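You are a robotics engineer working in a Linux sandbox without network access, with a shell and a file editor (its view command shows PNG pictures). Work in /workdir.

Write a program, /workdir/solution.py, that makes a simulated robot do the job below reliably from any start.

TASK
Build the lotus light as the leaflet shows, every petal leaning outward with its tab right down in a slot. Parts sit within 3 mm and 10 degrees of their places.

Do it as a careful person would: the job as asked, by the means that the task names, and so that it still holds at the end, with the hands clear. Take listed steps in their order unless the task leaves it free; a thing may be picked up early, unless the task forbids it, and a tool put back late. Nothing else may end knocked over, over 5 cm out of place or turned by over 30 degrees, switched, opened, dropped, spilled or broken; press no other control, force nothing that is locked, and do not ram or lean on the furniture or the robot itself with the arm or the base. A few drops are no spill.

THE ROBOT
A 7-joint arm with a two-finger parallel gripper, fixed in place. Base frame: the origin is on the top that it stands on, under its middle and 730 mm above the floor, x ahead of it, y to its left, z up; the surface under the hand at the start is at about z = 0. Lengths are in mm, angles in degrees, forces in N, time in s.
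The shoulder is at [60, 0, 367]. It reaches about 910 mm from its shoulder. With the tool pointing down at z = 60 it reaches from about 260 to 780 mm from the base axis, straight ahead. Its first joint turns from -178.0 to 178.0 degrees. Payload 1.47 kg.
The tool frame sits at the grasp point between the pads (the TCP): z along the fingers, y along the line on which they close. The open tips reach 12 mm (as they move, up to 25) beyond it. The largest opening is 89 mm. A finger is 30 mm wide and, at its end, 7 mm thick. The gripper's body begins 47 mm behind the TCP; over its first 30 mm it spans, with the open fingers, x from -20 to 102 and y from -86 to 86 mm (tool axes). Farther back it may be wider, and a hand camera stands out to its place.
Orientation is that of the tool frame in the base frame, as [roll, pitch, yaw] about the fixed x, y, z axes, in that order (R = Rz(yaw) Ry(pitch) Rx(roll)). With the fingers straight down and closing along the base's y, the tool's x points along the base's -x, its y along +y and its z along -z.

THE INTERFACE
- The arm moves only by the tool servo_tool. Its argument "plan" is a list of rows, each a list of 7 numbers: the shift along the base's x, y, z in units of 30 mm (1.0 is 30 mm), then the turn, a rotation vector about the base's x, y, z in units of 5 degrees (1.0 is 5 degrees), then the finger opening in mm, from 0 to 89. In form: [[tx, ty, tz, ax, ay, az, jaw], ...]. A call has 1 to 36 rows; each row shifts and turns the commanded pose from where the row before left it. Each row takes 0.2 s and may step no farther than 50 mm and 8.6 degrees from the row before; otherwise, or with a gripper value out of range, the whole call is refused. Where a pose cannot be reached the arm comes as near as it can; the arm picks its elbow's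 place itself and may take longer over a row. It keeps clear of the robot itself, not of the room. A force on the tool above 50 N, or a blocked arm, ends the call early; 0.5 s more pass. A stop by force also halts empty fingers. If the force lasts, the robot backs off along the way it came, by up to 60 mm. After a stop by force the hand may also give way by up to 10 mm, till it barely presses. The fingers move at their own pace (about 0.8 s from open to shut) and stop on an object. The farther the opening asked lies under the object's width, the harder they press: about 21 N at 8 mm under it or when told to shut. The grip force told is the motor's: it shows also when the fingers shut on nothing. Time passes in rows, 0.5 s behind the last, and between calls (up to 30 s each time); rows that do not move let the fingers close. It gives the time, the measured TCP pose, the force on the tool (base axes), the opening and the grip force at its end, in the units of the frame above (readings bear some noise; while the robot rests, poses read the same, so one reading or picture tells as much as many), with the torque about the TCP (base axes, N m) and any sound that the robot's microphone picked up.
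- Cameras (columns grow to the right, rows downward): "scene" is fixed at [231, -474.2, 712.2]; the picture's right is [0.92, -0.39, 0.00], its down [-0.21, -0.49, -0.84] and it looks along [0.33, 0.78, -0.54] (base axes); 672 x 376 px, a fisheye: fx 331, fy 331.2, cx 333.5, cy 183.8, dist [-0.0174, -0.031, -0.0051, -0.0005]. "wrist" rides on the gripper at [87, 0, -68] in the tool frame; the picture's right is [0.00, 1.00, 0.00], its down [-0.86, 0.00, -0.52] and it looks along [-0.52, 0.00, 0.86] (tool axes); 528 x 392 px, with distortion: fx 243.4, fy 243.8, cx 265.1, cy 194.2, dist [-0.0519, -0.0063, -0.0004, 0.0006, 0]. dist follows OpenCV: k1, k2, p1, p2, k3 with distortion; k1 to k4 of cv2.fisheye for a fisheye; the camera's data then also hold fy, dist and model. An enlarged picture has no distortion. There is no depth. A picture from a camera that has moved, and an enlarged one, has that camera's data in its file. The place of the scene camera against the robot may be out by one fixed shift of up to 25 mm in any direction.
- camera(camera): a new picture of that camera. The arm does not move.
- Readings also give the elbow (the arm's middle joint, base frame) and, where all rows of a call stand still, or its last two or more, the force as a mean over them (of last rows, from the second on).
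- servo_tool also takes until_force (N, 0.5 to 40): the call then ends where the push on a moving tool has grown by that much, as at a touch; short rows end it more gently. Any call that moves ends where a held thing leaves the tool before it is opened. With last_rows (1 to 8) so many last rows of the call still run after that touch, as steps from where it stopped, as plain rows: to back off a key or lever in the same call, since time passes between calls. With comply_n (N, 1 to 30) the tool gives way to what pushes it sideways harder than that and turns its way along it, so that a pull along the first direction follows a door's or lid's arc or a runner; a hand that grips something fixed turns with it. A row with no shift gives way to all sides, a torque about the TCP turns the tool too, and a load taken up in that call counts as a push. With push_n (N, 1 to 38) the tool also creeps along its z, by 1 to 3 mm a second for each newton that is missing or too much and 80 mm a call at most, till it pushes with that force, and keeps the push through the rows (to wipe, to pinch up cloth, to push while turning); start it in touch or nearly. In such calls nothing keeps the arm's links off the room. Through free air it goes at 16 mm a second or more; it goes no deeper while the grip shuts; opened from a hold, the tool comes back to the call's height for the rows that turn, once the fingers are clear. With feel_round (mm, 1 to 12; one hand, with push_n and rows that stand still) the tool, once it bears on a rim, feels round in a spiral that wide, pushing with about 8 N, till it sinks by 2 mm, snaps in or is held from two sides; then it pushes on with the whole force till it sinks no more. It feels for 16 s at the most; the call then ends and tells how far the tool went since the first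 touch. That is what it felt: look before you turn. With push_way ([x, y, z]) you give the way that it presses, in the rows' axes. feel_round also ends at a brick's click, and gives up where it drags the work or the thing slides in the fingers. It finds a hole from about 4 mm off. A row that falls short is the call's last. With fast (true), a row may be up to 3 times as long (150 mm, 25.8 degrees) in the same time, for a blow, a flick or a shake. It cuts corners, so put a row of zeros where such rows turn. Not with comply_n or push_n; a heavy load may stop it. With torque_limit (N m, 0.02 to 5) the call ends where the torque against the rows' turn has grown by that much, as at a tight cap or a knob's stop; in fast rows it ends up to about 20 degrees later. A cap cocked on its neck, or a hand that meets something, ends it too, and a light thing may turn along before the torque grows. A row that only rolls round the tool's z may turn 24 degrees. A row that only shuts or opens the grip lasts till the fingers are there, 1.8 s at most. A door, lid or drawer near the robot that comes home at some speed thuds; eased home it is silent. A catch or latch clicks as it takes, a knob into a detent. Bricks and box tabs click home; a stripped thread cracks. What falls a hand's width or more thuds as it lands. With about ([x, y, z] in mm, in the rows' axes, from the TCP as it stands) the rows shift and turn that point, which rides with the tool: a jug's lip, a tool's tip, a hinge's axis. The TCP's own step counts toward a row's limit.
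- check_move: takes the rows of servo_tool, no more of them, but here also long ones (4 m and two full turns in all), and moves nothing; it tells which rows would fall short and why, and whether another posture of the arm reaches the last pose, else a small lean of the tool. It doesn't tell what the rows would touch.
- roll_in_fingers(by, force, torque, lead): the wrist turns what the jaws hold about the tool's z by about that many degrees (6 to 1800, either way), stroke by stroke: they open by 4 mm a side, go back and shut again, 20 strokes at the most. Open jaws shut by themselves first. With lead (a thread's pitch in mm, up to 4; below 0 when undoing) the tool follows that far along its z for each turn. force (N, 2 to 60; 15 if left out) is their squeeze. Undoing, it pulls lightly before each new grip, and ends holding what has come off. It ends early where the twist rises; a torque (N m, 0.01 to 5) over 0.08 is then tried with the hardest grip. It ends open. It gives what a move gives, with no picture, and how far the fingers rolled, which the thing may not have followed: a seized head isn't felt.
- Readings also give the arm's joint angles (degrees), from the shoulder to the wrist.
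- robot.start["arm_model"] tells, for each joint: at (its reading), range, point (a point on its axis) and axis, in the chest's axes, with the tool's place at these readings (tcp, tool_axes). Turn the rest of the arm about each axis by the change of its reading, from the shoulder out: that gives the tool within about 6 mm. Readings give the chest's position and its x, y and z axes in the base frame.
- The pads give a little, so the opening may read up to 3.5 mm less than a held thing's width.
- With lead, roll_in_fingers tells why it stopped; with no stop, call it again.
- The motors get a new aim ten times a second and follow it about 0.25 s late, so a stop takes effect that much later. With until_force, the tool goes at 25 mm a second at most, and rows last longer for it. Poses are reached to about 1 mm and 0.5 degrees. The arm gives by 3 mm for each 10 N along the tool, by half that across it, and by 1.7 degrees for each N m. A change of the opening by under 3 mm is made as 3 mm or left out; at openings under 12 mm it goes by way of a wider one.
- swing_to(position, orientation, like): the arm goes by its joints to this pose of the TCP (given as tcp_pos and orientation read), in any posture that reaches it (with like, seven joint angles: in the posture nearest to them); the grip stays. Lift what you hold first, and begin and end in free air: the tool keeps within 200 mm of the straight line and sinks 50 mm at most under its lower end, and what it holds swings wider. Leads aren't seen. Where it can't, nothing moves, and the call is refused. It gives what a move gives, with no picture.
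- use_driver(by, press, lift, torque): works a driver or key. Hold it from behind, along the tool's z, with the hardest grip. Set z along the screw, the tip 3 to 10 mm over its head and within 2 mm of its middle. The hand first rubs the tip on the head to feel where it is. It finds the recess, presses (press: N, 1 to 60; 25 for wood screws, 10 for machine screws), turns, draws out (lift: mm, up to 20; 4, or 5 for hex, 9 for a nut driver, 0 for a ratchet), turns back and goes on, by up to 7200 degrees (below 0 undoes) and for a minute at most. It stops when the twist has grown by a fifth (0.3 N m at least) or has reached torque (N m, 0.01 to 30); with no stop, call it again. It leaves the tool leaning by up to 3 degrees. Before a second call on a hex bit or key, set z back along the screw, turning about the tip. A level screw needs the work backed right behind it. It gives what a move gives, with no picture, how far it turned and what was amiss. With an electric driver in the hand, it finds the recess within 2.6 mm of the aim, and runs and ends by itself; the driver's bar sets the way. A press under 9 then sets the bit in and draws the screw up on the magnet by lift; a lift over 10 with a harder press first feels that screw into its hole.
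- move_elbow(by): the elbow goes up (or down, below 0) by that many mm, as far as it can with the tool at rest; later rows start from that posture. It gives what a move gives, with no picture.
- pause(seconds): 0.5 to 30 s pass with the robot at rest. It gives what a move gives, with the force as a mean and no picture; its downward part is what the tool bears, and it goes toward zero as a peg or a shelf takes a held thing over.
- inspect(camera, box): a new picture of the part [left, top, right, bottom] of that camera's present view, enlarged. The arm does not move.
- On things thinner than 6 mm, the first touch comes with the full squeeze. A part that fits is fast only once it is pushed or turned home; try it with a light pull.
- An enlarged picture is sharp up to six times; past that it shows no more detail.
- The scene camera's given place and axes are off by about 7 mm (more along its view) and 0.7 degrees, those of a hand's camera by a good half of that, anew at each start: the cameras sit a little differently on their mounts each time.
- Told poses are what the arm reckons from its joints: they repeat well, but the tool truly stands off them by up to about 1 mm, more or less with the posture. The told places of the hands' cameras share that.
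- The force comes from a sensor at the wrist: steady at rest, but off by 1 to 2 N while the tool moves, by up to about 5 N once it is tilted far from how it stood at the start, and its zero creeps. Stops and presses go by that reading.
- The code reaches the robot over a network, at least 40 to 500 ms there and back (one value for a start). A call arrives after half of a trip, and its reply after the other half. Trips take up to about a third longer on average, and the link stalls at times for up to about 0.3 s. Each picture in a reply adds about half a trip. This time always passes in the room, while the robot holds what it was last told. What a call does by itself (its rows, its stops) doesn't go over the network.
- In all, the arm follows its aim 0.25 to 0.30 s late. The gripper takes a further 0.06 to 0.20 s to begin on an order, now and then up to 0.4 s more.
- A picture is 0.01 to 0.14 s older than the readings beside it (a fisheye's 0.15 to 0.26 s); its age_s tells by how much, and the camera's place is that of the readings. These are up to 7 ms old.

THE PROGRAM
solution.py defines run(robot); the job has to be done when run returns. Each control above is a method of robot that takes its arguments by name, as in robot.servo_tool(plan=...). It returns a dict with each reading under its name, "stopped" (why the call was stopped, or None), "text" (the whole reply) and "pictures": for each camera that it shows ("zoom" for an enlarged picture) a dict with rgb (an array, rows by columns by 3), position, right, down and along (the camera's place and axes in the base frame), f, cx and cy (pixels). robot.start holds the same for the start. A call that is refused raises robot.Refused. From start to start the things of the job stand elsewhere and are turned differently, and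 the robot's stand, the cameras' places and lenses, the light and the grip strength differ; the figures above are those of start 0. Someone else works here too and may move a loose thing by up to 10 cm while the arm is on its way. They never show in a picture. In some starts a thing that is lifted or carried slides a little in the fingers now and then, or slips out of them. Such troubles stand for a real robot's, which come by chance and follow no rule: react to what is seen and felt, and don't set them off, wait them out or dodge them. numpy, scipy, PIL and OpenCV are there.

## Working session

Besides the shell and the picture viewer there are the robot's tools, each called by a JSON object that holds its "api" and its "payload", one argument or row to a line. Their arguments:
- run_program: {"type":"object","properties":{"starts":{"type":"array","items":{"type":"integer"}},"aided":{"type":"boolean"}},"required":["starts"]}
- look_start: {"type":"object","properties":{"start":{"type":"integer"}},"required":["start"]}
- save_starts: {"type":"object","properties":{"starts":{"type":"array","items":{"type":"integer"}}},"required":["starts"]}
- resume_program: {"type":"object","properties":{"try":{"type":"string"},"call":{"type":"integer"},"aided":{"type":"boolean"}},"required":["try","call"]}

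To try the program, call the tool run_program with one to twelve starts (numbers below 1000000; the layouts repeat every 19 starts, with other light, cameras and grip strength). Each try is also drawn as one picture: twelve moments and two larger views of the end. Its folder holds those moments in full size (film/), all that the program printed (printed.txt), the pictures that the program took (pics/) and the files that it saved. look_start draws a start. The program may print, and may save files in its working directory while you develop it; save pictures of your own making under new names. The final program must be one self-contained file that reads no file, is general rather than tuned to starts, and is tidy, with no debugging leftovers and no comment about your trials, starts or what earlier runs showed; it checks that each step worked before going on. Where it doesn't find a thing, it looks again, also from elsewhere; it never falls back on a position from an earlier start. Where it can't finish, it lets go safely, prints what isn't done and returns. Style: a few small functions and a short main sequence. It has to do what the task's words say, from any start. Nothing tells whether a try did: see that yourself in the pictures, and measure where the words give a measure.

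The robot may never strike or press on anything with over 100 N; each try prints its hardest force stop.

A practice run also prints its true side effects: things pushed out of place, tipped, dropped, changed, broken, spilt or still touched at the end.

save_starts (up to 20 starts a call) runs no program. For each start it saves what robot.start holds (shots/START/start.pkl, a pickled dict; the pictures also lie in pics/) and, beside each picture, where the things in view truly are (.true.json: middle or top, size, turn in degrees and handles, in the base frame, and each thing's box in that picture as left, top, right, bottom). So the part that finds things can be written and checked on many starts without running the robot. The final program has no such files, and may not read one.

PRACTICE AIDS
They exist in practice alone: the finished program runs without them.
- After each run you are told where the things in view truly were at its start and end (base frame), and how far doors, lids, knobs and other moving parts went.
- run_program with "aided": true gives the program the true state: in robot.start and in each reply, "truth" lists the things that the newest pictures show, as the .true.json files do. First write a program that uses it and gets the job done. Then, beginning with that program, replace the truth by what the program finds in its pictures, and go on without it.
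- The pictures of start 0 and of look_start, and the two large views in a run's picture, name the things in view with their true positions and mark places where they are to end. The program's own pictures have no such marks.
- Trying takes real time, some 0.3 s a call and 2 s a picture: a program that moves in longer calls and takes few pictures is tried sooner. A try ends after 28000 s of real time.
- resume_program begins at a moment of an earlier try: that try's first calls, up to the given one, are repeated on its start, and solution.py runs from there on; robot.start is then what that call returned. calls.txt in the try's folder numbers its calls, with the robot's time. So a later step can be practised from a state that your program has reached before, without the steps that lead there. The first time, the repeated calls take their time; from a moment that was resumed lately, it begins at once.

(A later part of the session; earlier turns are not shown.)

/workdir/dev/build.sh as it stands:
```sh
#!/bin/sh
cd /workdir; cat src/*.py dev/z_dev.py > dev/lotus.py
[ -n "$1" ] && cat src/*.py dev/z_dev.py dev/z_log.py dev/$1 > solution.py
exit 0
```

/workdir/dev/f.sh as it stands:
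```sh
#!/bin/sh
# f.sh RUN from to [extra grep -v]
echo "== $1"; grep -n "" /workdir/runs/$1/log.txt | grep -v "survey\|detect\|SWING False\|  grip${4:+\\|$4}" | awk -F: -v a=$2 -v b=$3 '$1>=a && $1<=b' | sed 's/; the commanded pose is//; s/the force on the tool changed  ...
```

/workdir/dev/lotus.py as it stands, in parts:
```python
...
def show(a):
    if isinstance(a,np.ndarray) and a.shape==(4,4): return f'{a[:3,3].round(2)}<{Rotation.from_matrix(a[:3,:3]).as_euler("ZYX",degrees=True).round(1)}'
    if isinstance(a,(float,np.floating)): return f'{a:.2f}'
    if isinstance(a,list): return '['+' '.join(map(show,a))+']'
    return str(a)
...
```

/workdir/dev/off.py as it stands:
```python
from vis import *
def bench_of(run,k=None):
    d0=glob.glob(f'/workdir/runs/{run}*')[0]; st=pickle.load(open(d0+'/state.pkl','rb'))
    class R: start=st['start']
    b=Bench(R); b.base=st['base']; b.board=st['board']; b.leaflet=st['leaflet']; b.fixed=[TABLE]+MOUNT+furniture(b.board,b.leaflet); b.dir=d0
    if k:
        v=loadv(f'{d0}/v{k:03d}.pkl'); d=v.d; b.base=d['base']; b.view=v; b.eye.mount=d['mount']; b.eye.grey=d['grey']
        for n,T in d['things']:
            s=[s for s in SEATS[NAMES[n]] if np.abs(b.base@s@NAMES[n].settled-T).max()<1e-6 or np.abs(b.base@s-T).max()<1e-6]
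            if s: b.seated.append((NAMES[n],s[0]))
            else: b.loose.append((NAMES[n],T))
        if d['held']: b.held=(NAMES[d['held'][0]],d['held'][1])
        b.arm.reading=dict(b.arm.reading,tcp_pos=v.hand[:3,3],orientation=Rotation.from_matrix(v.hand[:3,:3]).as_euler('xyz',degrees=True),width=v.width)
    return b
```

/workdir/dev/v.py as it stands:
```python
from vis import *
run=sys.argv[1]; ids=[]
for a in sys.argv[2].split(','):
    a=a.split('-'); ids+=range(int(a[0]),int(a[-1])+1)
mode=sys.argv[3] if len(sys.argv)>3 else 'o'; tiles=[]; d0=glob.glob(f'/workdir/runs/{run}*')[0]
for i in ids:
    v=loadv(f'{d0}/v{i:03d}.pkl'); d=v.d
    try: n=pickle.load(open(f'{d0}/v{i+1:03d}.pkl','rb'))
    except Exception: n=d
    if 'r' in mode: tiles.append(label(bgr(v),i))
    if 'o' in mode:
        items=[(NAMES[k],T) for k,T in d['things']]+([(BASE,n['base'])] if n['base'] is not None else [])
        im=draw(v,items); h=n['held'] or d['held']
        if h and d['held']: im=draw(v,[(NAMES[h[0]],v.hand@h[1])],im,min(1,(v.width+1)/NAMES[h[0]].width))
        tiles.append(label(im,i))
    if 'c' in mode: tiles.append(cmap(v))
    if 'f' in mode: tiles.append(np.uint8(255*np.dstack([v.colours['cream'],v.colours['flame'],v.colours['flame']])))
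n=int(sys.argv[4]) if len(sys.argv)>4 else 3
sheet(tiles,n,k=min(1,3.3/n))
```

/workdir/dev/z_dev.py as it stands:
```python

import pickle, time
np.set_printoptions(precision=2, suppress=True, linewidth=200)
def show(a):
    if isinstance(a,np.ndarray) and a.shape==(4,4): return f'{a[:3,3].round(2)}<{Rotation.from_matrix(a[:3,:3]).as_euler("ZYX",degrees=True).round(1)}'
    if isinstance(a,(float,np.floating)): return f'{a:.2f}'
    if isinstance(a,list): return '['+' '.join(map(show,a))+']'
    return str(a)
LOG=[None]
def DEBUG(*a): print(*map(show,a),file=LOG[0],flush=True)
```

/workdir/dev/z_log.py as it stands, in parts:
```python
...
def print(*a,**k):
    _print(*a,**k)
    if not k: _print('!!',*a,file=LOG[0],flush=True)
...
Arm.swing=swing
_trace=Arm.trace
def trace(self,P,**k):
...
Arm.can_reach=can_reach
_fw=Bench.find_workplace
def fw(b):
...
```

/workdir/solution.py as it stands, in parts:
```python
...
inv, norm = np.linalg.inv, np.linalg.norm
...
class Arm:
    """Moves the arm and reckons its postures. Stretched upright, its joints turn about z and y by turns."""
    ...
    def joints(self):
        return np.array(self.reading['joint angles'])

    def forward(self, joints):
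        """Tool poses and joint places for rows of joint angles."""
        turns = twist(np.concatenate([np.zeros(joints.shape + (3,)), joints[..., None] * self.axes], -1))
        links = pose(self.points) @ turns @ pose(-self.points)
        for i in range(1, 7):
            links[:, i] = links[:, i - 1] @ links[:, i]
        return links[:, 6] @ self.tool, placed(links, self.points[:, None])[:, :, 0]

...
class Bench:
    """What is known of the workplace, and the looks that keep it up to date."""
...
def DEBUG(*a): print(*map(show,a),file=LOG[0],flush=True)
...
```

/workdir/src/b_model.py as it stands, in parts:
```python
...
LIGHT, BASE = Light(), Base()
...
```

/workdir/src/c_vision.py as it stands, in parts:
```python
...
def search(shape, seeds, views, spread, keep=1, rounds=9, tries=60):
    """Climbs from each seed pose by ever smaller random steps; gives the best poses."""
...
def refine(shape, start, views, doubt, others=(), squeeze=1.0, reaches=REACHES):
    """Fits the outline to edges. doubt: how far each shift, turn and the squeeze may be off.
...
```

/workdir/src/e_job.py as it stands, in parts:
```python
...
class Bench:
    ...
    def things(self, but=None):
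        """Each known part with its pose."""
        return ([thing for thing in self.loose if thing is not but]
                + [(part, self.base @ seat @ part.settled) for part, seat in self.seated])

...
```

```bash
cd /workdir/dev && python - <<'E'
s=open('z_log.py').read()
i=s.index('_trace=Arm.trace'); j=s.index('_fw=Bench.find_workplace')
s=s[:i]+'''_move=Arm.move
def move(self,T,*a,**k):
    ok=_move(self,T,*a,**k); e=norm((self.pose-T)[:3,3]); s=self.reading['stopped']
    if s or e>2: DEBUG('  move',self.reading['t'],'short by',(self.pose-T)[:3,3],(s or '')[:70],[l[:150] for l in self.reading['text'].split('\\n') if 'reach' in l or 'short' in l])
    return ok
Arm.move=move
_cr=Arm.can_reach
def can_reach(self,*T):
    ok=_cr(self,*T); DEBUG('  reach',len(T),ok,self.joints.round()); return ok
Arm.can_reach=can_reach
_glide=Arm.glide
def glide(self,a,b):
    if self.reading['finger_force']>0.8 and self.opening>22 and sys._getframe(1).f_code.co_name=='travel':
        P=self.forward(np.linspace(a,b,20))[0]; DEBUG('  leg',a.round(),b.round(),'z',P[:,2,3].min().round(),P[:,2,3].max().round(),'lean',round(max(map(lean,P))),'len',norm(np.diff(P[:,:3,3],axis=0),axis=1).sum().round(),norm((P[0]-P[-1])[:3,3]).round())
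    _glide(self,a,b)
Arm.glide=glide
import sys
'''+s[j:]
open('z_log.py','w').write(s)
E
cat > res.sh <<'E'
#!/bin/sh
for r in "$@"; do for d in /workdir/runs/$r*; do echo "== $(basename $d): picks $(grep -c PICK $d/log.txt) laydowns $(grep -c '^lay' $d/log.txt) rigid $(grep '  home' $d/log.txt | awk '$NF>12' | wc -l) drops $(grep -c DROP $d/log.txt) t $(grep '^photo' $d/log.txt | tail -1 | cut -d' ' -f3)"; grep -n "!!\|SWING True\|blocked\|would meet\|DROP" $d/log.txt | cut -c1-150 | sed 's/Looking again: //'; done; done
E
./build.sh z_full.py; python -c "import lotus"; python -m pyflakes ../solution.py 2>/dev/null | head
```

```text
(no output)
```

{"api": "run_program", "payload": {
  "starts": [14,18]
}}

```text
start 14: the program ran to its end; ended at 767 s after 590 calls; force stops 0; side effects: none; picture: runs/032_start14/film.png
truly, at the start (base frame, mm): electric tea light middle [418.0, -193.0, 25.0], turned 158.0 degrees; pink lotus petal middle [224.0, 197.0, 40.0], turned -90.0 degrees; pink lotus petal middle [314.0, 197.0, 40.0], turned -90.0 degrees; pink lotus petal middle [467.0, 205.0, 10.0], turned 111.0 degrees; pink lotus petal middle [269.0, 87.0, 40.0], turned -90.0 degrees; pink lotus petal middle [359.0, 87.0, 40.0], turned -90.0 degrees; white lotus petal middle [224.0, -490.0, 45.0], turned -90.0 degrees; white lotus petal middle [314.0, -490.0, 45.0], turned -90.0 degrees; white lotus petal middle [404.0, -490.0, 45.0], turned -90.0 degrees; white lotus petal middle [269.0, -390.0, 45.0], turned -90.0 degrees; white lotus petal middle [359.0, -390.0, 45.0], turned -90.0 degrees; lotus leaflet middle [598.0, -122.0, 133.0], turned -88.0 degrees; lotus project board middle [324.0, -150.0, 11.0], turned -90.0 degrees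; lotus base middle [289.0, -150.0, 16.0], turned -90.0 degrees
truly, at the end (base frame, mm): electric tea light middle [288.0, -147.0, 37.0], turned 162.0 degrees; pink lotus petal middle [349.0, -191.0, 44.0], turned -36.0 degrees; pink lotus petal middle [265.0, -219.0, 44.0], turned -108.0 degrees; pink lotus petal middle [264.0, -75.0, 44.0], turned 108.0 degrees; pink lotus petal middle [349.0, -102.0, 44.0], turned 36.0 degrees; pink lotus petal middle [212.0, -147.0, 44.0], turned -180.0 degrees; white lotus petal middle [331.0, -147.0, 49.0], turned 0.0 degrees; white lotus petal middle [301.0, -106.0, 49.0], turned 72.0 degrees; white lotus petal middle [253.0, -173.0, 49.0], turned -144.0 degrees; white lotus petal middle [301.0, -188.0, 49.0], turned -72.0 degrees; white lotus petal middle [254.0, -122.0, 50.0], turned 145.0 degrees; lotus base middle [288.0, -147.0, 16.0], turned -90.0 degrees; lotus project board middle [324.0, -150.0, 11.0], turned -90.0 degrees; lotus leaflet middle [598.0, -122.0, 133.0], turned -88.0 degrees
Looking again: the pink petal has left the fingers.
Looking again: the white petal does not sit right.
The lotus light is built.

start 18: the program ran to its end; ended at 955 s after 667 calls; force stops 0; side effects: none; picture: runs/032_start18/film.png
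truly, at the start (base frame, mm): electric tea light middle [418.0, 66.0, 25.0], turned -165.0 degrees; pink lotus petal middle [141.0, 468.0, 4.0], turned -110.0 degrees; pink lotus petal middle [315.0, 459.0, 10.0], turned -4.0 degrees; pink lotus petal middle [404.0, 497.0, 40.0], turned -90.0 degrees; pink lotus petal middle [269.0, 387.0, 40.0], turned -90.0 degrees; pink lotus petal middle [359.0, 387.0, 40.0], turned -90.0 degrees; white lotus petal middle [224.0, -190.0, 45.0], turned -90.0 degrees; white lotus petal middle [314.0, -190.0, 45.0], turned -90.0 degrees; white lotus petal middle [504.0, -162.0, 6.0], turned 18.0 degrees; white lotus petal middle [269.0, -90.0, 45.0], turned -90.0 degrees; white lotus petal middle [359.0, -90.0, 45.0], turned -90.0 degrees
truly, at the end (base frame, mm): electric tea light middle [284.0, 146.0, 37.0], turned -154.0 degrees; pink lotus petal middle [261.0, 73.0, 44.0], turned -107.0 degrees; pink lotus petal middle [208.0, 145.0, 44.0], turned -179.0 degrees; pink lotus petal middle [259.0, 218.0, 44.0], turned 109.0 degrees; pink lotus petal middle [344.0, 191.0, 44.0], turned 37.0 degrees; pink lotus petal middle [345.0, 102.0, 44.0], turned -35.0 degrees; white lotus petal middle [327.0, 146.0, 49.0], turned 1.0 degrees; white lotus petal middle [298.0, 105.0, 49.0], turned -71.0 degrees; white lotus petal middle [249.0, 120.0, 49.0], turned -143.0 degrees; white lotus petal middle [297.0, 187.0, 49.0], turned 73.0 degrees; white lotus petal middle [248.0, 171.0, 49.0], turned 145.0 degrees; lotus base middle [284.0, 146.0, 16.0], turned -89.0 degrees; lotus project board middle [324.0, 150.0, 11.0], turned -90.0 degrees
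Looking again: the pink petal has left the fingers.
Looking again: the pink petal has left the fingers.
Looking again: the base was not where it had been.
Looking again: the white petal has left the fingers.
The lotus light is built.
```

```bash
cd /workdir && dev/res.sh 032; grep -h "PICK\|  leg\|^lay\|!!\|reach 3" runs/032_start18/log.txt | sed 's/  */ /g' | cut -c1-150
```

```text
== 032_start14: picks 14 laydowns 2 rigid 5 drops 0 t 763.80
231:!! the pink petal has left the fingers.
505:!! the white petal does not sit right.
631:!! The lotus light is built.
== 032_start18: picks 17 laydowns 3 rigid 1 drops 0 t 951.30
221:!! the pink petal has left the fingers.
238:!! the pink petal has left the fingers.
321:!! the base was not where it had been.
611:!! the white petal has left the fingers.
702:!! The lotus light is built.
PICK tea light [ 93.65 -84.7 6.41]<[ 4.8 0.2 -1.3] hold 0 [-5. 0. 18.06]<[60. 0. 0.] lean 1.31 10.99
 reach 3 True [-19. 39. 40. 123. 135. -34. -11.]
PICK pink petal [-55.98 258.86 22.32]<[-90. 0.3 -0.6] hold 0 [-5. 0. 12.5]<[ 0. -5. 0.] lean 5.38 19.82
 leg [ 86. 32. -37. 103. -151. -49. 126.] [ 76. 25. -54. 121. -153. -48. -30.] z 190.00 191.00 lean 5 len 218.00 214.00
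PICK pink petal [ 34.12 258.43 22.07]<[-90.2 -0.3 -0.3] hold 0 [-5. 0. 12.5]<[ 0. -10. 0.] lean 9.67 21.83
 leg [ 65. 36. -25. 93. -151. -50. 117.] [ 55. 20. -49. 127. -153. -50. 24.] z 190.00 191.00 lean 10 len 293.00 282.00
PICK pink petal [ 79.23 369.01 22.85]<[-90. 1.1 -0.1] hold 0 [-5. 0. 12.5]<[ 0. -5. 0.] lean 6.06 23.73
 leg [ 53. 31. 2. 99. 4. 44. -38.] [ 47. -18. 1. 160. -4. 39. 123.] z 190.00 214.00 lean 6 len 317.00 312.00
PICK pink petal [-173.6 344.37 10.72]<[-108.5 52.3 2. ] hold 0 [ 6. 0. 18.5]<[180. 50. 0.] lean 2.61 28.78
!! Looking again: the pink petal has left the fingers.
PICK pink petal [-174.32 345.74 10.36]<[-110.5 52.3 0.7] hold 0 [ 6. 0. 18.5]<[180. 50. 0.] lean 2.35 36.86
!! Looking again: the pink petal has left the fingers.
PICK pink petal [-37.02 311.31 16.09]<[-2.5 50.7 0.9] hold 2 [-12. 0. 16.]<[ 0. 50. 0.] lean 0.95 46.93
lay [-22.55 163.03 19.09]<[141.3 52. 0. ] 1.84
PICK pink petal [-175.71 344.74 10.51]<[-115.8 52.5 0.5] hold 2 [-12. 0. 19.]<[ 0. 40. 0.] lean 12.47 53.19
lay [70.87 91.71 19.09]<[126.4 52. 0. ] 12.23
PICK pink petal [70.48 91.39 15.94]<[126. 51.5 -0.6] hold 0 [-12. 0. 15.5]<[0. 5. 0.] lean 46.52 60.98
 leg [ 66. 47. 0. 94. 138. -73. -34.] [119. -11. -85. 145. 160. -42. 159.] z 190.00 289.00 lean 48 len 335.00 209.00
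 leg [119. -10. -86. 145. 161. -42. 157.] [ 42. -6. -8. 121. -1. 80. 0.] z 189.00 371.00 lean 54 len 702.00 210.00
 leg [ 51. -6. -16. 121. -2. 80. 1.] [ 54. -15. -0. 131. -9. 76. -33.] z 328.00 329.00 lean 15 len 93.00 93.00
 leg [ 53. -15. 1. 131. -9. 76. -33.] [ 68. -43. -0. 153. -15. 74. -72.] z 329.00 336.00 lean 15 len 94.00 92.00
!! Looking again: the base was not where it had been.
 leg [ 67. -43. 0. 153. -15. 74. -73.] [ 65. -48. -47. 170. -42. 60. -15.] z 190.00 329.00 lean 15 len 210.00 194.00
PICK pink petal [-23.38 159.48 16.29]<[141.6 52. 0.7] hold 0 [-12. 0. 15.5]<[ 0. 15. 0.] lean 36.99 68.40
 leg [ 61. 11. 13. 132. -42. 62. 142.] [ 29. -27. 6. 165. 14. 56. 24.] z 190.00 195.00 lean 37 len 201.00 193.00
PICK white petal [-100.13 -329.86 22.17]<[-90.1 2.6 -0.1] hold 0 [-5. 0. 14.62]<[ 0. -5. 0.] lean 7.63 74.95
 leg [ 14. 14. -76. 140. -155. -46. 10.] [ 77. 18. -59. 130. -156. -46. 0.] z 190.00 191.00 lean 7 len 374.00 345.00
PICK white petal [ -54.94 -230.32 22.3 ]<[-90.2 1.9 0.1] hold 0 [ 6. 0. 14.62]<[0. 0. 0.] lean 1.90 78.21
 leg [ 61. -20. -76. 147. 153. -42. 97.] [149. -43. -89. 137. 125. -57. 24.] z 190.00 200.00 lean 2 len 305.00 288.00
PICK white petal [ -9.92 -330.06 22.21]<[-89.9 2.5 0.4] hold 0 [ 6. 0. 14.62]<[0. 5. 0.] lean 2.53 81.42
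 reach 3 True [-64. 27. 39. 134. 138. -29. 99.]
PICK white petal [ 35.17 -230.29 22.47]<[-89.5 1.9 0.3] hold 0 [ 6. 0. 14.62]<[0. 5. 0.] lean 3.07 84.62
 leg [ 45. 23. -72. 131. -151. -43. 43.] [ 111. 12. -82. 141. -155. -42. -135.] z 189.00 192.00 lean 5 len 305.00 290.00
PICK white petal [ 157.01 -319.7 10.78]<[21.3 78.2 3.8] hold 0 [ 6. 0. 19.12]<[ 0. 80. 0.] lean 1.95 89.05
!! Looking again: the white petal has left the fingers.
PICK white petal [ 154.79 -324.6 12.94]<[-166.8 -81.6 -179.3] hold 0 [-8.5 -0. 20.62]<[180. -40. 0.] lean 58.35 100.33
 leg [ 35. 11. -79. 154. 107. 57. -148.] [ 3. 15. -34. 134. 54. 76. 24.] z 190.00 193.00 lean 58 len 163.00 148.00
lay [ 100.34 -152.19 29.03]<[-91.5 10. -0. ] 51.26
PICK white petal [ 99.59 -169.71 11.95]<[-88.5 72.9 2. ] hold 0 [-12. 0. 19.12]<[ 0. 20. 0.] lean 52.96 105.45
 leg [ -27. 17. -7. 130. 46. 76. -152.] [ 30. -14. 4. 155. -0. 59. -3.] z 188.00 191.00 lean 53 len 253.00 248.00
!! The lotus light is built.
```

```bash
cd /workdir && dev/f.sh 032_start18 150 325 "  held\|  seen\|  foot\|reach\|  closed\|  leg" | grep -v "base \[[ -]*0\.[0-9 ]* *-*0\." | cut -c1-130 | grep -v "^[0-9]*:photo [5-6][0-9] "
```

```text
== 032_start18
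150:photo 42 200.70 [348.5 107.2 82.1]<[ 143.8 -8.3 -179.5]
155:photo 43 202.80 [348.3 107.5 76.1]<[ 143.8 -8.3 -179.5]
160:photo 44 204.80 [348.7 107.2 65.8]<[ 143.7 -8.1 -179. ]
164: home [-0.28 -0.06 0.48]<[ 0.2 1.3 -0.1] [1.00 -0.50 2.90] 47.70 2.80
165:photo 45 207.70 [348.5 107.9 104.5]<[ 143.7 -8.1 -179.1]
167: sits pink petal [-0.11 0.01 0.19]<[0.1 1.3 0.2] 0.90
168:PICK pink petal [ 79.23 369.01 22.85]<[-90. 1.1 -0.1] hold 0 [-5. 0. 12.5]<[ 0. -5. 0.] lean 6.06 23.73
170:photo 46 216.80 [404.1 499.5 189.8]<[ 89.7 -6.2 180. ]
172:photo 47 219.00 [403.7 499.1 106.5]<[ 89.6 -6. 180. ]
176:photo 48 231.00 [403.2 499.3 89.9]<[ 89.6 -6.3 179.9]
180:place pink petal [16.49 -0.02 41.16]<[-179.9 3. -179.9] True True
182:photo 49 238.40 [267.4 219.8 190.5]<[ -72.1 -2.8 -179.7]
201: move 250.40 short by [-0.62 0.59 0.53] stopped in row 4: force
207: home [ 1.73 0.22 -1.16]<[-0.2 -1.6 0.2] [0.10 0.20 0.60] 47.70 2.80
210: sits pink petal [-0.29 0.34 0.7 ]<[0.5 1.6 0.7] 0.89
211:PICK pink petal [-173.6 344.37 10.72]<[-108.5 52.3 2. ] hold 0 [ 6. 0. 18.5]<[180. 50. 0.] lean 2.61 28.78
217: move 271.40 short by [-0.29 0.23 1.52] stopped in row 1: force
218: move 273.20 short by [ 1.8 -0.2 2.8] 
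221:!! Looking again: the pink petal has left the fingers.
228:PICK pink petal [-174.32 345.74 10.36]<[-110.5 52.3 0.7] hold 0 [ 6. 0. 18.5]<[180. 50. 0.] lean 2.35 36.86
234: move 320.10 short by [ 0.22 -0.38 1.64] stopped in row 1: force
235: move 321.20 short by [0.3 0.6 2.4] 
238:!! Looking again: the pink petal has left the fingers.
245:PICK pink petal [-37.02 311.31 16.09]<[-2.5 50.7 0.9] hold 2 [-12. 0. 16.]<[ 0. 50. 0.] lean 0.95 46.93
253:place pink petal [-9.7 -0.01 17.82]<[-180. -50.2 179.8] False False
256:lay [-22.55 163.03 19.09]<[141.3 52. 0. ] 1.84
259:photo 70 407.40 [218.1 370. 328.8]<[144.3 15. 179.7]
262:PICK pink petal [-175.71 344.74 10.51]<[-115.8 52.5 0.5] hold 2 [-12. 0. 19.]<[ 0. 40. 0.] lean 12.47 53.19
264:photo 71 419.20 [152.2 501.7 190. ]<[ 63.3 -12.5 179.7]
266:photo 72 420.80 [151.3 501.4 77.6]<[ 63.1 -12.1 -179.7]
270:place pink petal [-9.64 -0. 21.67]<[ 179.8 -39.8 -179.9] False False
273:lay [70.87 91.71 19.09]<[126.4 52. 0. ] 12.23
274:photo 73 455.50 [477.1 298.3 328.4]<[ 34.6 14.7 -179.9]
275:photo 74 457.40 [395.3 342. 328.7]<[ 89.7 14.9 -179.8]
276:photo 75 459.40 [312.2 300.7 328.8]<[144.7 15.3 180. ]
284:PICK pink petal [70.48 91.39 15.94]<[126. 51.5 -0.6] hold 0 [-12. 0. 15.5]<[0. 5. 0.] lean 46.52 60.98
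286:photo 76 470.90 [371.4 272.4 189.8]<[ -54.4 -46.6 -179.6]
288:photo 77 472.50 [372.8 273.1 77.7]<[ -54.5 -47.4 -179.2]
292:photo 78 484.80 [371.8 273. 65.6]<[ -54.6 -47.7 -178.9]
297:place pink petal [13.93 0.19 41.09]<[-179.6 -4.8 -179.6] True True
299:photo 79 495.30 [268.3 89.9 189.3]<[ 71.9 4.8 -179.6]
301:photo 80 495.30 [268.3 89.9 189.3]<[ 71.9 4.8 -179.6]
302: base [-1.14 1.37 0.02]<[ 0.1 -0. 0. ] 0.21
303: base [-1.1 -0.21 -0.04]<[-0.3 -0. -0. ] 0.16
308:photo 81 505.90 [371.7 206.3 328.6]<[ 34.4 15.1 179.9]
310:photo 82 507.90 [289.4 250.2 328.4]<[ 89.3 15.1 179.9]
312:photo 83 509.80 [206.8 208.4 328.6]<[ 144.8 15. -179.9]
313: base [-1.25 0.94 0.09]<[ 1.2 0. -0. ] 0.25
314: base [-5.49 3.18 -0.24]<[ 0.2 -0.1 -0.1] 0.86
315: sits tea light [ 0.04 -0.31 -0.28]<[-0.2 1.3 -0.3] 0.90
316: sits pink petal [-0.18 0.42 0.21]<[-0.3 0.2 0.3] 0.93
317: sits pink petal [-0.31 0.01 0.22]<[-0.2 0.4 -0.1] 0.93
318: sits pink petal [-0.16 -0.19 0.15]<[-0.1 0.3 -0.4] 0.94
321:!! Looking again: the base was not where it had been.
323:photo 84 512.60 [207.1 208.5 328.7]<[ 144.6 14.9 -179.9]
```

```bash
cd /workdir && dev/f.sh 032_start14 470 520 "reach\|  leg"  | cut -c1-130; dev/f.sh 032_start14 215 232 | cut -c1-130
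```

```text
== 032_start14
470: held [-0.63 0.62 0.84]<[ 9.9 -2.6 3.6] 0.73 33.50 3.30
471:photo 120 643.60 [ 302.5 -105.9 189.5]<[-107.6 6.8 -179.9]
472: base [ 0.24 -0.21 -0.06]<[-0.2 0. 0. ] 0.93
474:photo 121 649.20 [ 304.7 -103.9 93.7]<[-117.3 5.1 -175.9]
475: held [-0.01 0.12 -0.05]<[1. 0.1 0.3] 0.80 33.50 3.30
476: base [ 0.3 -0.05 0.06]<[-0. 0. 0.] 0.94
477: foot [ 0.11 -0.59 10.86]<[1. 0.1 0.2] [0.20 -0.70 -1.10]
479:photo 122 650.50 [ 304.9 -104.1 84.6]<[-118.1 5.1 -175.9]
480: held [-0.2 -0.01 0.16]<[ 1.8 -0.5 0.6] 0.68 33.50 3.60
481: base [-0.04 -0.37 -0.06]<[-0.1 0. -0. ] 0.93
482: foot [ 0.47 -0.41 1.98]<[ 2. -0.4 0.8] [0.20 -0.70 -1.00]
484:photo 123 652.40 [ 304.1 -103.8 78.2]<[-119.9 4.8 -174.8]
485: held [0.17 0.21 0.05]<[ 0.8 -1.4 0.4] 0.69 33.50 3.70
486: base [-0.16 0.19 0.1 ]<[0. 0. 0.] 0.89
487: foot [ 0.4 -0.02 -4.34]<[ 0.9 -1.3 0.2] [0.40 -0.80 -0.80]
488: move 654.20 short by [1.35 0.13 4.1 ] stopped in row 4: force
490:photo 124 654.20 [ 305.7 -102.8 70.8]<[-120.5 3.9 -174.6]
491: held [ 1.2 0.13 -0.3 ]<[ 0.8 -2.6 0.4] 0.61 33.50 3.50
492: base [0.39 0.68 0.07]<[ 0.2 -0. 0. ] 0.91
493: foot [ 2.01 -0.8 -11.85]<[ 0.9 -3. 0.6] [-0.10 -0.70 -1.10]
494: move 655.80 short by [ 0.22 -0.67 2.42] stopped in row 3: force
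496:photo 125 655.80 [ 305.1 -102.2 68.8]<[-121. 2.2 -173.8]
497: held [0.3 0.12 0.5 ]<[-1.4 0.8 0.5] 0.64 41.00 20.90
498: base [-0.29 1.06 0.09]<[-0.8 0. -0. ] 0.89
499: foot [ -0.22 -0.21 -12.98]<[-0.3 -0.4 0.7] [-0.20 0.20 1.60]
500: home [-0.51 -0.4 1.02]<[-0.3 -0.4 0.7] [-0.20 0.20 1.60] 41.00 20.90
501:photo 126 658.60 [ 303.9 -102.5 109.2]<[-121. 2. -173.5]
502: base [-2.83 -0.58 -0.25]<[-0.7 0. 0. ] 0.52
503: base [-2.38 0.12 -0.06]<[ 0.7 -0.1 -0. ] 0.51
504: sits white petal [-0.38 2.35 0.01]<[0.8 1.3 0.2] 0.85
505:!! Looking again: the white petal does not sit right.
506:photo 127 665.10 [371.4 -90.8 328.8]<[ 35. 14.9 179.7]
507:photo 128 666.90 [290.1 -48. 327.8]<[ 90.1 15.1 179.8]
508:photo 129 670.60 [ 276.1 -136.3 343.4]<[145. 0.1 179.9]
509: base [-2.69 0.03 0.22]<[ 0.8 0. -0. ] 0.66
510: sits tea light [-0.3 0.12 -0.28]<[ 0.1 0.2 -0.7] 0.92
511: sits pink petal [-0.15 -0.23 -0.06]<[-0.2 0.1 -0.2] 0.94
512: sits pink petal [-0.1 0.25 -0.02]<[-0.3 -0. -1. ] 0.92
513: sits pink petal [ 0.2 0.38 -0.28]<[-0.9 -0.5 0.4] 0.90
514: sits pink petal [ 0.38 0.2 -0.14]<[-0.3 -0.7 0.2] 0.91
515: sits pink petal [-0.08 -0.28 -0.04]<[ 0.4 -0.1 -0.2] 0.96
516: sits white petal [ 0.17 -0.37 0.12]<[-0.1 1.3 -0.3] 0.83
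517: sits white petal [ 0.03 -0.43 0.16]<[ 0.1 1.6 -0.2] 0.81
518: sits white petal [ 0.31 0.06 -0.01]<[-0.1 1.2 0. ] 0.91
520:PICK white petal [ 79.76 -329.87 22.99]<[-89.9 1.8 0.2] hold 0 [ 6. 0. 14.62]<[0. 0. 0.] lean 1.85 65.21
== 032_start14
215: reach 1 True [123. -41. -90. 135. 132. -52. 154.]
216:photo 56 287.40 [358.8 87.9 190.1]<[ 89.9 -6.5 180. ]
217: seen [ 0.53 0.09 -1.01]<[ 0.2 -0.4 0.1] 0.81
218:photo 57 288.60 [358.6 88.7 105.4]<[ 89.9 -6.5 -179.9]
219: seen [ 0.1 0.17 -0.36]<[0.3 0.5 0.1] 0.80
220: closed 55.80 27.80 [0.50 -0.10 0.40]
221: closed 55.80 27.90 [0.40 -0.20 0.40]
222: closed 55.80 22.40 [-0.10 -2.60 1.60]
224:photo 58 312.20 [358.6 88.9 89.7]<[ 90.3 -6.9 179.9]
225: held [-0.3 -0.12 0.21]<[-0.2 -0.3 -0.2] 0.79 55.80 22.50
226: leg [122. -41. -91. 135. 133. -50. 153.] [ 76. -42. -70. 157. 124. -56. -57.] z 189.00 190.00 lean 7 len 193.00 191.00
228: reach 1 True [ 75. -41. -69. 157. 125. -55. -58.]
229:place pink petal [16.88 -0.05 41.28]<[-179.6 4.8 179.8] True True
231:!! Looking again: the pink petal has left the fingers.
232:photo 59 338.00 [386.5 23.8 328.7]<[ 35.1 14.9 -179.8]
```

```bash
cd /workdir/dev && cat > t31.py <<'E'
from off import *
for k in (69,73,74,75,76,77,78):
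    b=bench_of('032_start18',k); v=b.view
    T,q=refine(BASE,b.base,[v],(5,5,0.2,0.1,0.1,2),b.things(),reaches=(9,6,4,3,2,1.2,.8)); print(k,show(T),q)
E
python t31.py; python v.py 032_start18 68,69,74,76,77,78 o 3; grep -n "" ../runs/032_start18/calls.txt | awk '$0 ~ /t=4[3-5]|4[3-5][0-9]\.[0-9]/' | head -20 | cut -c1-200
```

```text
69 [286.99 151.34  25.94]<[71.3 -0.1 -0.1] 0.8822166117564085
73 [282.91 148.25  25.96]<[71.7 -0.1 -0.1] 0.859670279535338
74 [282.33 147.75  25.94]<[71.7 -0.1 -0.1] 0.8192302618161547
75 [282.58 147.23  25.9 ]<[71.8 -0.1 -0.1] 0.8032304398844902
76 [288.37 150.36  25.94]<[71.6 -0.1 -0.1] 0
77 [288.37 150.36  25.94]<[71.6 -0.1 -0.1] 0
78 [288.37 150.36  25.94]<[71.6 -0.1 -0.1] 0
290:290 431.2 s servo_tool
291:291 432.6 s pause
292:292 433.4 s servo_tool
293:293 437.3 s servo_tool
294:294 439.7 s swing_to
295:295 439.9 s check_move
296:296 446.5 s servo_tool
297:297 447.9 s servo_tool
298:298 449.4 s servo_tool
299:299 450.7 s servo_tool
300:300 453.1 s swing_to
301:301 455.5 s swing_to
302:302 455.6 s inspect
303:303 457.4 s swing_to
304:304 457.5 s inspect
305:305 459.4 s swing_to
306:306 459.6 s inspect
```

View /tmp/m1.png

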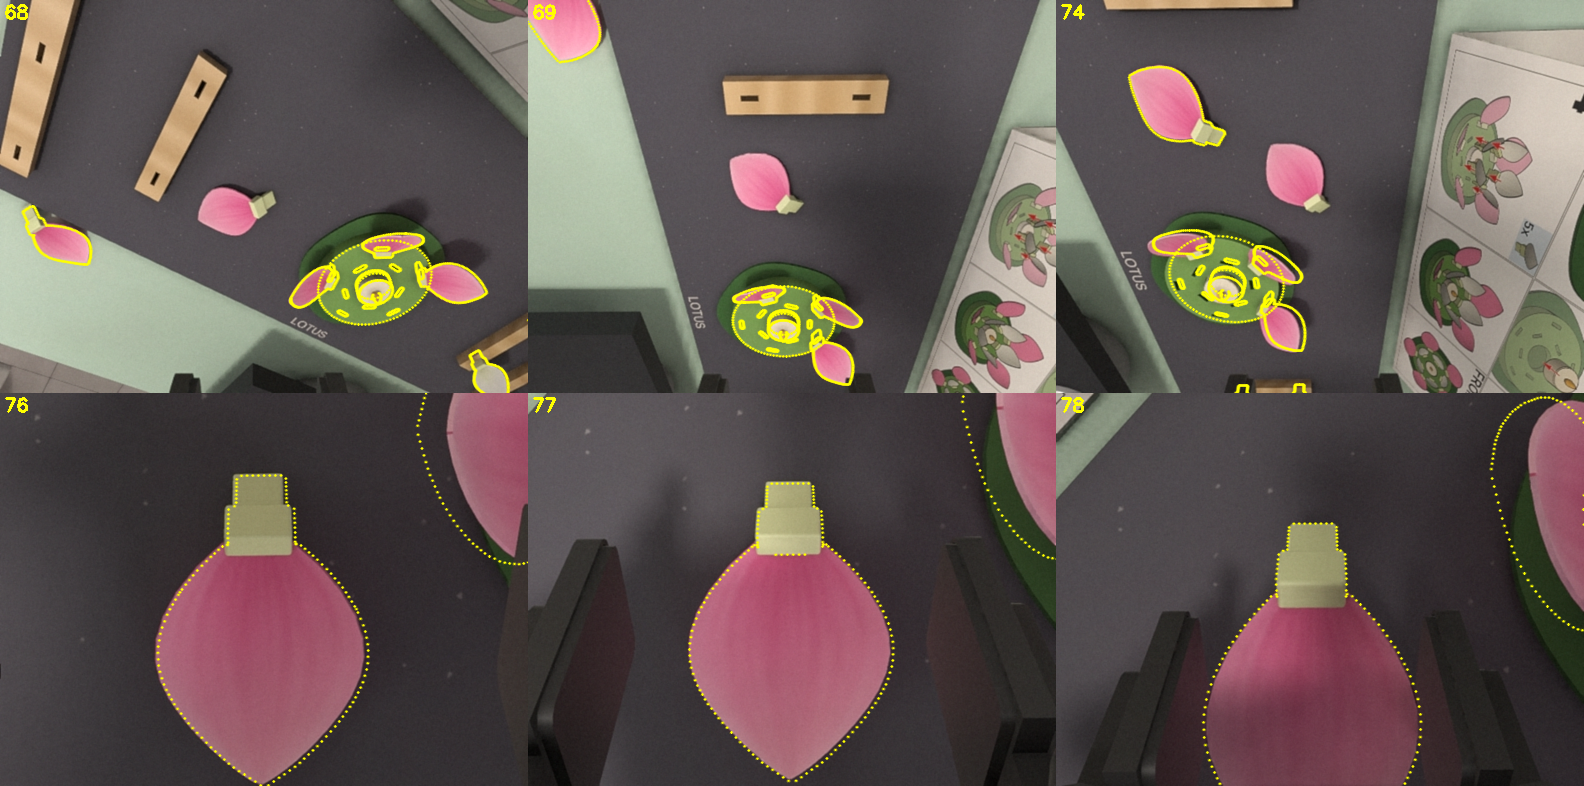

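```bash
cd /workdir/dev && cat > t32.py <<'E'
import glob,re,sys,collections
S=collections.defaultdict(lambda:[0,0]); seq=collections.Counter()
for d in sorted(glob.glob('/workdir/runs/0*')):
    n=int(d.split('/')[-1][:3])
    if n<int(sys.argv[1]): continue
    try: L=open(d+'/log.txt').read()
    except: continue
    for blk in L.split('PICK ')[1:]:
        h=blk.split('\n')[0]
        if 'hold 0' not in h or 'tea' in h: continue
        cl=[(float(a),float(b)) for a,b in re.findall(r'  closed ([\d.]+) ([\d.]+)',blk)]
        if not cl: continue
        s=''.join('R' if f>12 else 'e' if f<0.8 else 's' for w,f in cl); seq[(h[:4],s)]+=1
        lost=bool(re.search('not in the fingers|left the fingers',blk))
        S[(h[:4],s[-1])][lost]+=1
        if s[-1]=='R' or lost: print(d.split('/')[-1],h[:5],s,cl[-1],'LOST' if lost else '',re.findall(r'hold 0 (\[.*?\]<\[.*?\])',h),[ (w,f) for w,f in re.findall(r'  grip [\d.]+ ([\d.]+) ([\d.]+)',blk)][:4])
print(dict(S)); print(seq)
E
python t32.py 25 | cut -c1-200
```

```text
029_start1 pink  RRR (55.7, 20.0)  ['[-5.   0.  12.5]<[ 0. -5.  0.]'] [('55.70', '20.20'), ('55.70', '20.30'), ('55.70', '19.90'), ('55.70', '19.70')]
029_start1 pink  RRR (55.7, 19.6)  ['[-5.   0.  12.5]<[ 0. -5.  0.]'] [('55.70', '20.40'), ('55.70', '20.20'), ('55.70', '20.00'), ('55.70', '19.90')]
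029_start3 pink  RRR (55.6, 25.2)  ['[-5.   0.  12.5]<[ 0. -5.  0.]'] [('55.60', '25.10'), ('55.60', '24.80'), ('55.60', '25.00'), ('55.60', '25.00')]
029_start3 pink  RRR (55.6, 24.8)  ['[-5.   0.  12.5]<[ 0. -5.  0.]'] [('55.60', '24.50'), ('55.60', '25.30'), ('55.60', '25.00'), ('55.60', '24.80')]
029_start4 pink  RRR (55.6, 18.8)  ['[-5.   0.  12.5]<[ 0. -5.  0.]'] [('55.60', '18.60'), ('55.60', '18.60'), ('55.60', '18.60'), ('55.60', '19.20')]
029_start4 pink  RRR (55.6, 18.6)  ['[-12.    0.   12.5]<[0. 5. 0.]'] [('55.60', '18.30'), ('55.60', '18.30'), ('55.60', '18.30'), ('55.60', '18.60')]
029_start4 pink  RRR (55.6, 20.7) LOST ['[-8.5  0.  12.5]<[0. 0. 0.]'] [('55.60', '20.30'), ('55.60', '20.80'), ('55.60', '20.70'), ('55.60', '20.50')]
030_start10 pink  RRR (55.7, 19.6)  ['[-5.   0.  12.5]<[ 0. -5.  0.]'] [('55.70', '19.90'), ('55.70', '20.10'), ('55.70', '19.30'), ('55.70', '19.70')]
030_start10 pink  RRR (55.7, 20.4)  ['[-5.   0.  12.5]<[ 0. -5.  0.]'] [('55.70', '19.60'), ('55.70', '19.70'), ('55.70', '20.00'), ('55.70', '20.10')]
030_start10 pink  s (47.6, 3.0) LOST ['[-12.    0.   15.5]<[ 0. 10.  0.]'] [('46.00', '0.10')]
030_start5 pink  RRR (55.4, 21.1)  ['[-5.   0.  12.5]<[ 0. -5.  0.]'] [('55.40', '20.10'), ('55.40', '21.10'), ('55.40', '21.30'), ('55.40', '20.70')]
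030_start5 pink  RRR (55.4, 20.4)  ['[-5.   0.  12.5]<[ 0. -5.  0.]'] [('55.40', '21.20'), ('55.40', '21.20'), ('55.40', '20.90'), ('55.40', '21.00')]
030_start5 pink  RRR (56.2, 20.7)  ['[-5.   0.  12.5]<[ 0. -5.  0.]'] [('56.20', '20.40'), ('56.20', '20.80'), ('56.20', '20.90'), ('56.20', '20.70')]
030_start5 pink  RRR (56.2, 21.1)  ['[-5.   0.  12.5]<[ 0. -5.  0.]'] [('56.20', '21.30'), ('56.20', '21.20'), ('56.20', '20.60'), ('54.00', '19.10')]
030_start6 pink  RRR (55.6, 22.4)  ['[-5.   0.  12.5]<[ 0. -5.  0.]'] [('55.60', '22.40'), ('55.60', '22.10'), ('55.60', '22.30'), ('55.60', '22.30')]
030_start7 pink  RRR (55.6, 23.7)  ['[-5.   0.  12.5]<[ 0. -5.  0.]'] [('55.60', '24.10'), ('55.60', '23.80'), ('55.60', '24.70'), ('55.60', '24.00')]
030_start7 pink  RRR (55.6, 24.3)  ['[-5.   0.  12.5]<[ 0. -5.  0.]'] [('55.60', '23.90'), ('55.60', '24.50'), ('55.60', '23.80'), ('55.60', '23.90')]
030_start8 pink  s (47.6, 4.8) LOST ['[-5.   0.  12.5]<[0. 5. 0.]'] [('46.00', '0.10')]
030_start8 pink  RRR (55.5, 23.6)  ['[-5.   0.  12.5]<[ 0. -5.  0.]'] [('55.50', '23.90'), ('55.50', '24.30'), ('55.50', '24.00'), ('55.50', '23.70')]
031_start12 pink  RRR (55.6, 20.0) LOST ['[-5.   0.  12.5]<[ 0. -5.  0.]'] [('42.40', '8.90'), ('47.60', '0.10')]
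031_start12 pink  RRR (55.6, 19.7)  ['[-5.   0.  12.5]<[ 0. -5.  0.]'] [('55.60', '19.80'), ('55.60', '19.80'), ('55.60', '19.70'), ('55.60', '19.40')]
031_start12 pink  s (47.6, 2.3) LOST ['[-8.5  0.  12.5]<[0. 0. 0.]'] [('47.60', '2.90'), ('47.60', '2.70'), ('45.60', '0.10')]
031_start16 pink  s (47.2, 3.0) LOST ['[-5.   0.  12.5]<[ 0. -5.  0.]'] [('46.80', '3.10'), ('46.80', '3.10'), ('46.80', '3.20'), ('46.80', '2.70')]
031_start16 pink  s (47.2, 2.8) LOST ['[-12.    0.   15.5]<[0. 0. 0.]'] [('47.20', '2.50'), ('47.20', '3.00'), ('47.20', '2.90'), ('47.20', '2.70')]
031_start16 pink  s (47.6, 3.7) LOST ['[-12.    0.   12.5]<[  0. -10.   0.]'] [('46.80', '0.00')]
031_start17 pink  RRR (55.6, 25.6) LOST ['[-5.   0.  12.5]<[ 0. -5.  0.]'] [('55.60', '25.00'), ('46.80', '2.30'), ('45.20', '0.10')]
031_start17 pink  RRR (55.6, 24.7)  ['[-5.   0.  12.5]<[ 0. -5.  0.]'] [('56.00', '25.20'), ('56.00', '24.60'), ('56.00', '24.70'), ('56.00', '24.40')]
032_start14 pink  RRR (55.8, 24.7)  ['[-5.   0.  12.5]<[ 0. -5.  0.]'] [('55.80', '24.00'), ('54.20', '21.70'), ('54.20', '20.80'), ('54.20', '21.50')]
032_start14 pink  RRR (55.8, 27.8)  ['[-5.   0.  12.5]<[ 0. 10.  0.]'] [('55.80', '27.30'), ('55.80', '27.10'), ('55.80', '27.20'), ('55.80', '27.30')]
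032_start14 pink  RRR (55.8, 22.4) LOST ['[-5.   0.  12.5]<[ 0. -5.  0.]'] [('55.80', '22.50'), ('46.00', '0.00')]
032_start18 pink  s (47.7, 4.6) LOST ['[ 6.   0.  18.5]<[180.  50.   0.]'] [('45.50', '0.10')]
032_start18 pink  s (46.6, 1.6) LOST ['[ 6.   0.  18.5]<[180.  50.   0.]'] [('46.20', '0.10')]
032_start18 white s (34.0, 4.0) LOST ['[ 6.    0.   19.12]<[ 0. 80.  0.]'] [('34.00', '4.00'), ('31.80', '0.00')]
{('pink', 'R'): [20, 4], ('pink', 's'): [75, 8], ('whit', 's'): [76, 1]}
Counter({('whit', 's'): 70, ('pink', 's'): 69, ('pink', 'RRR'): 24, ('pink', 'Rs'): 11, ('whit', 'Rs'): 7, ('pink', 'RRs'): 3})
```

```bash
cd /workdir && ls dev/z_*.py dev/*.md 2>/dev/null; ls runs | cut -c1-3 | uniq | tr '\n' ' '; for r in runs/0[01]*; do if grep -q "for .*grip\|squeeze" $r/solution.py && [ -s $r/printed.txt ]; then echo "$r $(wc -l < $r/printed.txt)"; fi; done | head -30
```

```text
dev/z_dev.py
dev/z_dip.py
dev/z_full.py
dev/z_grip.py
dev/z_jam.py
dev/z_log.py
dev/z_probe.py
dev/z_run1.py
dev/z_swing.py
002 003 004 005 006 007 008 009 010 011 012 013 014 015 016 017 018 019 020 021 022 023 024 025 026 027 028 029 030 031 032 runs/013_start4 56
runs/014_start9 10
runs/015_start9 3
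runs/017_start9 32
runs/018_start9 16grep: runs/002_start1/solution.py: No such file or directory
```

```bash
cd /workdir && cat dev/z_grip.py; for r in runs/01[3-9]* runs/02[0-4]*; do if grep -q "$(sed -n 3p dev/z_grip.py | cut -c1-30 | sed 's/[][]/./g')" $r/solution.py 2>/dev/null; then echo $r; fi; done; cat runs/013_start4/printed.txt | cut -c1-160 | head -60
```

```text
def run(robot):
    bench=Bench(robot); bench.find_workplace(); arm=bench.arm
    for part in (PINK,WHITE):
        find(bench,part); thing,grasp=choose(bench,part); T=thing[1]; w=part.width
        bench.approach(T@grasp); arm.move(raised(T@grasp,45),w+6)
        T,q=refine(part,T,[bench.photo(placed(T,part.centre)[0],48)],(1,1,.5,2,2,2)); G=T@grasp
        arm.move(G)
        def rd(): return f"{arm.width:.1f}/{arm.reading['finger_force']:.1f}/fz{arm.reading['force'][2]:.1f}{'!' if arm.reading['stopped'] else ''}"
        for name,seq in [('8',[w-8]),('12',[w-12]),('18',[w-18]),('slow12',list(w+3-3*np.arange(6))),('25',[w-25])]:
            for rep in range(3):
                out=[]
                arm.reading=robot.servo_tool(plan=[[0,0,0,0,0,0,float(o)] for o in seq]); arm.opening=float(seq[-1]); out.append(rd())
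                arm.reading=robot.pause(seconds=1); out.append(rd())
                arm.move(raised(G,8),step=4); out.append(rd())
                arm.reading=robot.pause(seconds=2); out.append(rd())
                v=bench.photo(placed(T,(0,0,18))[0],42)
                P,q=refine(part,raised(T,8),[v],(1,1,2,2,4,2,.04),squeeze=min(1,(arm.width+1)/w))
                arm.move(G,step=4); out.append(rd())
                arm.grip(w+6)
                DEBUG('EXP',part.name,name,*out,inv(T)@P,q)
        arm.move(hovering(arm.aim))
runs/019_start9
photo 1 5.20 [ 273.6 -305.   447.8]<[ -54.9   -9.8 -179.8]
photo 2 10.00 [431.7   0.1 447.7]<[   0.   -10.2 -180. ]
photo 3 12.80 [272.7 303.6 447.7]<[ 54.9  -9.7 179.9]
photo 4 16.20 [251.5 176.4 201.2]<[  73.1   11.9 -179.9]
photo 5 18.90 [234.8 170.3 200.7]<[148.4  12.  179.9]
photo 6 26.10 [248.5 148.6 200.1]<[ -81.5   12.1 -179.9]
photo 7 30.10 [261.9 160.5 201.1]<[  -6.8   12.  -179.9]
photo 8 35.60 [308.9 177.  189.4]<[-166.9  -13.9  179.9]
photo 9 43.60 [285.1 213.2 189.3]<[-126.4  -14.1  180. ]
base [239.77 169.72  25.83]<[-26.4   0.    0. ] board [258.82 196.27   0.  ]<[45.7  0.   0. ] leaflet [174.79 -74.18   0.  ]<[-0.5  0.   0. ] mount [ -2.83 -39.
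SWING True [ 46.08   1.     2.79 114.95  -8.11  77.   -29.15] [ 25.8   1.2  23.2 114.8  -8.6  77.2 -28.7] None
photo 10 49.40 [360.1 294.9 323.5]<[ 80.6  15.1 180. ]
photo 11 52.10 [273.7 267.  323. ]<[135.9  15.1 180. ]
photo 12 55.00 [246.4 179.9 323.3]<[-168.9   15.1 -179.8]
detect tea light [365.66 205.35  24.  ] [378.26 205.21   5.52]<[ 0.8 -1.3 -1.1] [0.56 0.24 0.17] 0.86
detect tea light [456.66  58.35  54.  ] [470.24  42.82  49.44]<[  34.3   64.5 -104.9] [0.28 0.15 0.26] 0.28
detect tea light [463.66  44.35  39.  ] [470.32  42.73  49.35]<[-120.2   68.9  103.3] [0.27 0.15 0.27] 0.28
detect tea light [463.66 282.35  54.  ] [453.63 267.15  53.65]<[89.5 75.1 37.2] [0.29 0.25 0.23] 0.12
detect tea light [554.66  23.35  54.  ] [562.89  16.69  18.7 ]<[15.2 -2.2  5.4] [0.19 0.19 0.18] 0.27
detect tea light [568.66   9.35  39.  ] [563.1   16.42  18.4 ]<[-27.    1.9   5.3] [0.19 0.19 0.19] 0.27
detect tea light [337.66 -32.65  24.  ] [345.82 -24.5   15.51]<[-47.9  60.1  48.4] [0.15 0.21 0.14] -0.00
detect tea light [477.66  37.35  24.  ] [470.47  42.82  49.16]<[-76.3  83.7 145.2] [0.27 0.15 0.23] 0.28
detect tea light [358.66 373.35  54.  ] [376.15 387.8   71.83]<[ 146.1   69.3 -131. ] [0.31 0.22 0.23] 0.04
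detect tea light [491.66 -32.65  54.  ] [509.83 -58.13  50.53]<[  27.5   65.8 -115.1] [0.27 0.20 0.15] 0.15
photo 13 60.90 [ 49.6 506.8 328.5]<[ 80.8  14.9 180. ]
photo 14 63.30 [-37.  478.  328.9]<[ 135.9   15.1 -180. ]
photo 15 66.30 [ 17.1 406.7 343.6]<[-169.3   -0.2 -179.9]
detect pink petal [-63.67 347.06   9.  ] [-68.34 384.39  22.37]<[-43.6   2.4   0.8] [0.73 0.58 0.74] 0.95
detect pink petal [ -7.67 424.06  39.  ] [ -5.41 448.47  22.52]<[-43.8   2.1   0.1] [0.74 0.74 0.63] 0.97
detect pink petal [ 48.33 312.06  24.  ] [ 34.29 297.78  18.92]<[71.1 38.5 37.7] [0.83 0.83 0.83] 0.75
detect pink petal [ 90.33 522.06  39.  ] [ 79.98 500.03  16.2 ]<[21.1 51.8  0.8] [0.78 0.78 0.78] 0.99
detect pink petal [104.33 382.06  39.  ] [105.58 403.16  21.2 ]<[-43.9   0.4   0.7] [0.76 0.76 0.67] 0.98
photo 16 70.70 [473.   94.3 328.7]<[ 80.7  15.1 180. ]
photo 17 73.40 [385.   66.7 328.9]<[ 135.8   15.  -180. ]
photo 18 80.20 [358.9 -20.4 328.4]<[-169.5   15.   179.9]
detect white petal [323.84 -64.75   9.  ] [361.28 -34.63  10.6 ]<[-134.    72.8    2.8] [0.64 0.63 0.74] 0.91
detect white petal [ 351.84 -127.75    9.  ] [ 398.14 -132.92   11.15]<[175.8  73.9  -2.7] [0.80 0.80 0.61] 0.98
detect white petal [449.84  40.25  54.  ] [453.77  55.69  22.08]<[-44.9   0.6   0.5] [0.69 0.69 0.69] 0.94
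detect white petal [491.84 -57.75  54.  ] [493.13 -46.38  22.07]<[-44.1   1.3   0.3] [0.75 0.74 0.75] 0.97
detect white petal [554.84   5.25  54.  ] [555.91  18.4   22.31]<[-43.8   2.2   0.4] [0.72 0.72 0.72] 0.96
detect white petal [575.84 131.25  39.  ] [550.91 150.48   9.35]<[13.5 31.7 30.5] [0.31 0.28 0.27] 0.37
detect white petal [ 680.84 -190.75   39.  ] [ 696.12 -237.68   31.1 ]<[167.6 -62.5 112.5] [0.19 0.23 0.18] 0.17
detect white petal [ 673.84 -176.75   54.  ] [ 684.83 -239.87   38.3 ]<[ 38.1  39.  -64.6] [0.22 0.21 0.20] 0.15
detect white petal [589.84 124.25  24.  ] [566.32 148.51  -4.7 ]<[12.  10.5 20.9] [0.32 0.30 0.31] 0.35
tea light [ 89.77 -79.29   5.52]<[-45.   -1.3  -1.1]
pink petal [-93.63 365.59  22.37]<[-89.4   2.4   0.8]
pink petal [ -3.81 365.25  22.52]<[-89.6   2.1   0.1]
pink petal [-84.02 231.64  18.92]<[25.3 38.5 37.7]
pink petal [ 92.71 340.08  16.2 ]<[-24.7  51.8   0.8]
pink petal [ 41.2  254.14  21.2 ]<[-89.7   0.4   0.7]
white petal [ -93.83 -234.53   10.6 ]<[-179.7   72.8    2.8]
white petal [-138.5  -329.54   11.15]<[130.1  73.9  -2.7]
white petal [  35.4  -237.73   22.08]<[-90.6   0.6   0.5]
white petal [ -10.22 -337.16   22.07]<[-89.8   1.3   0.3]
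white petal [  79.98 -336.9    22.31]<[-89.6   2.2   0.4]
6.169220718
```

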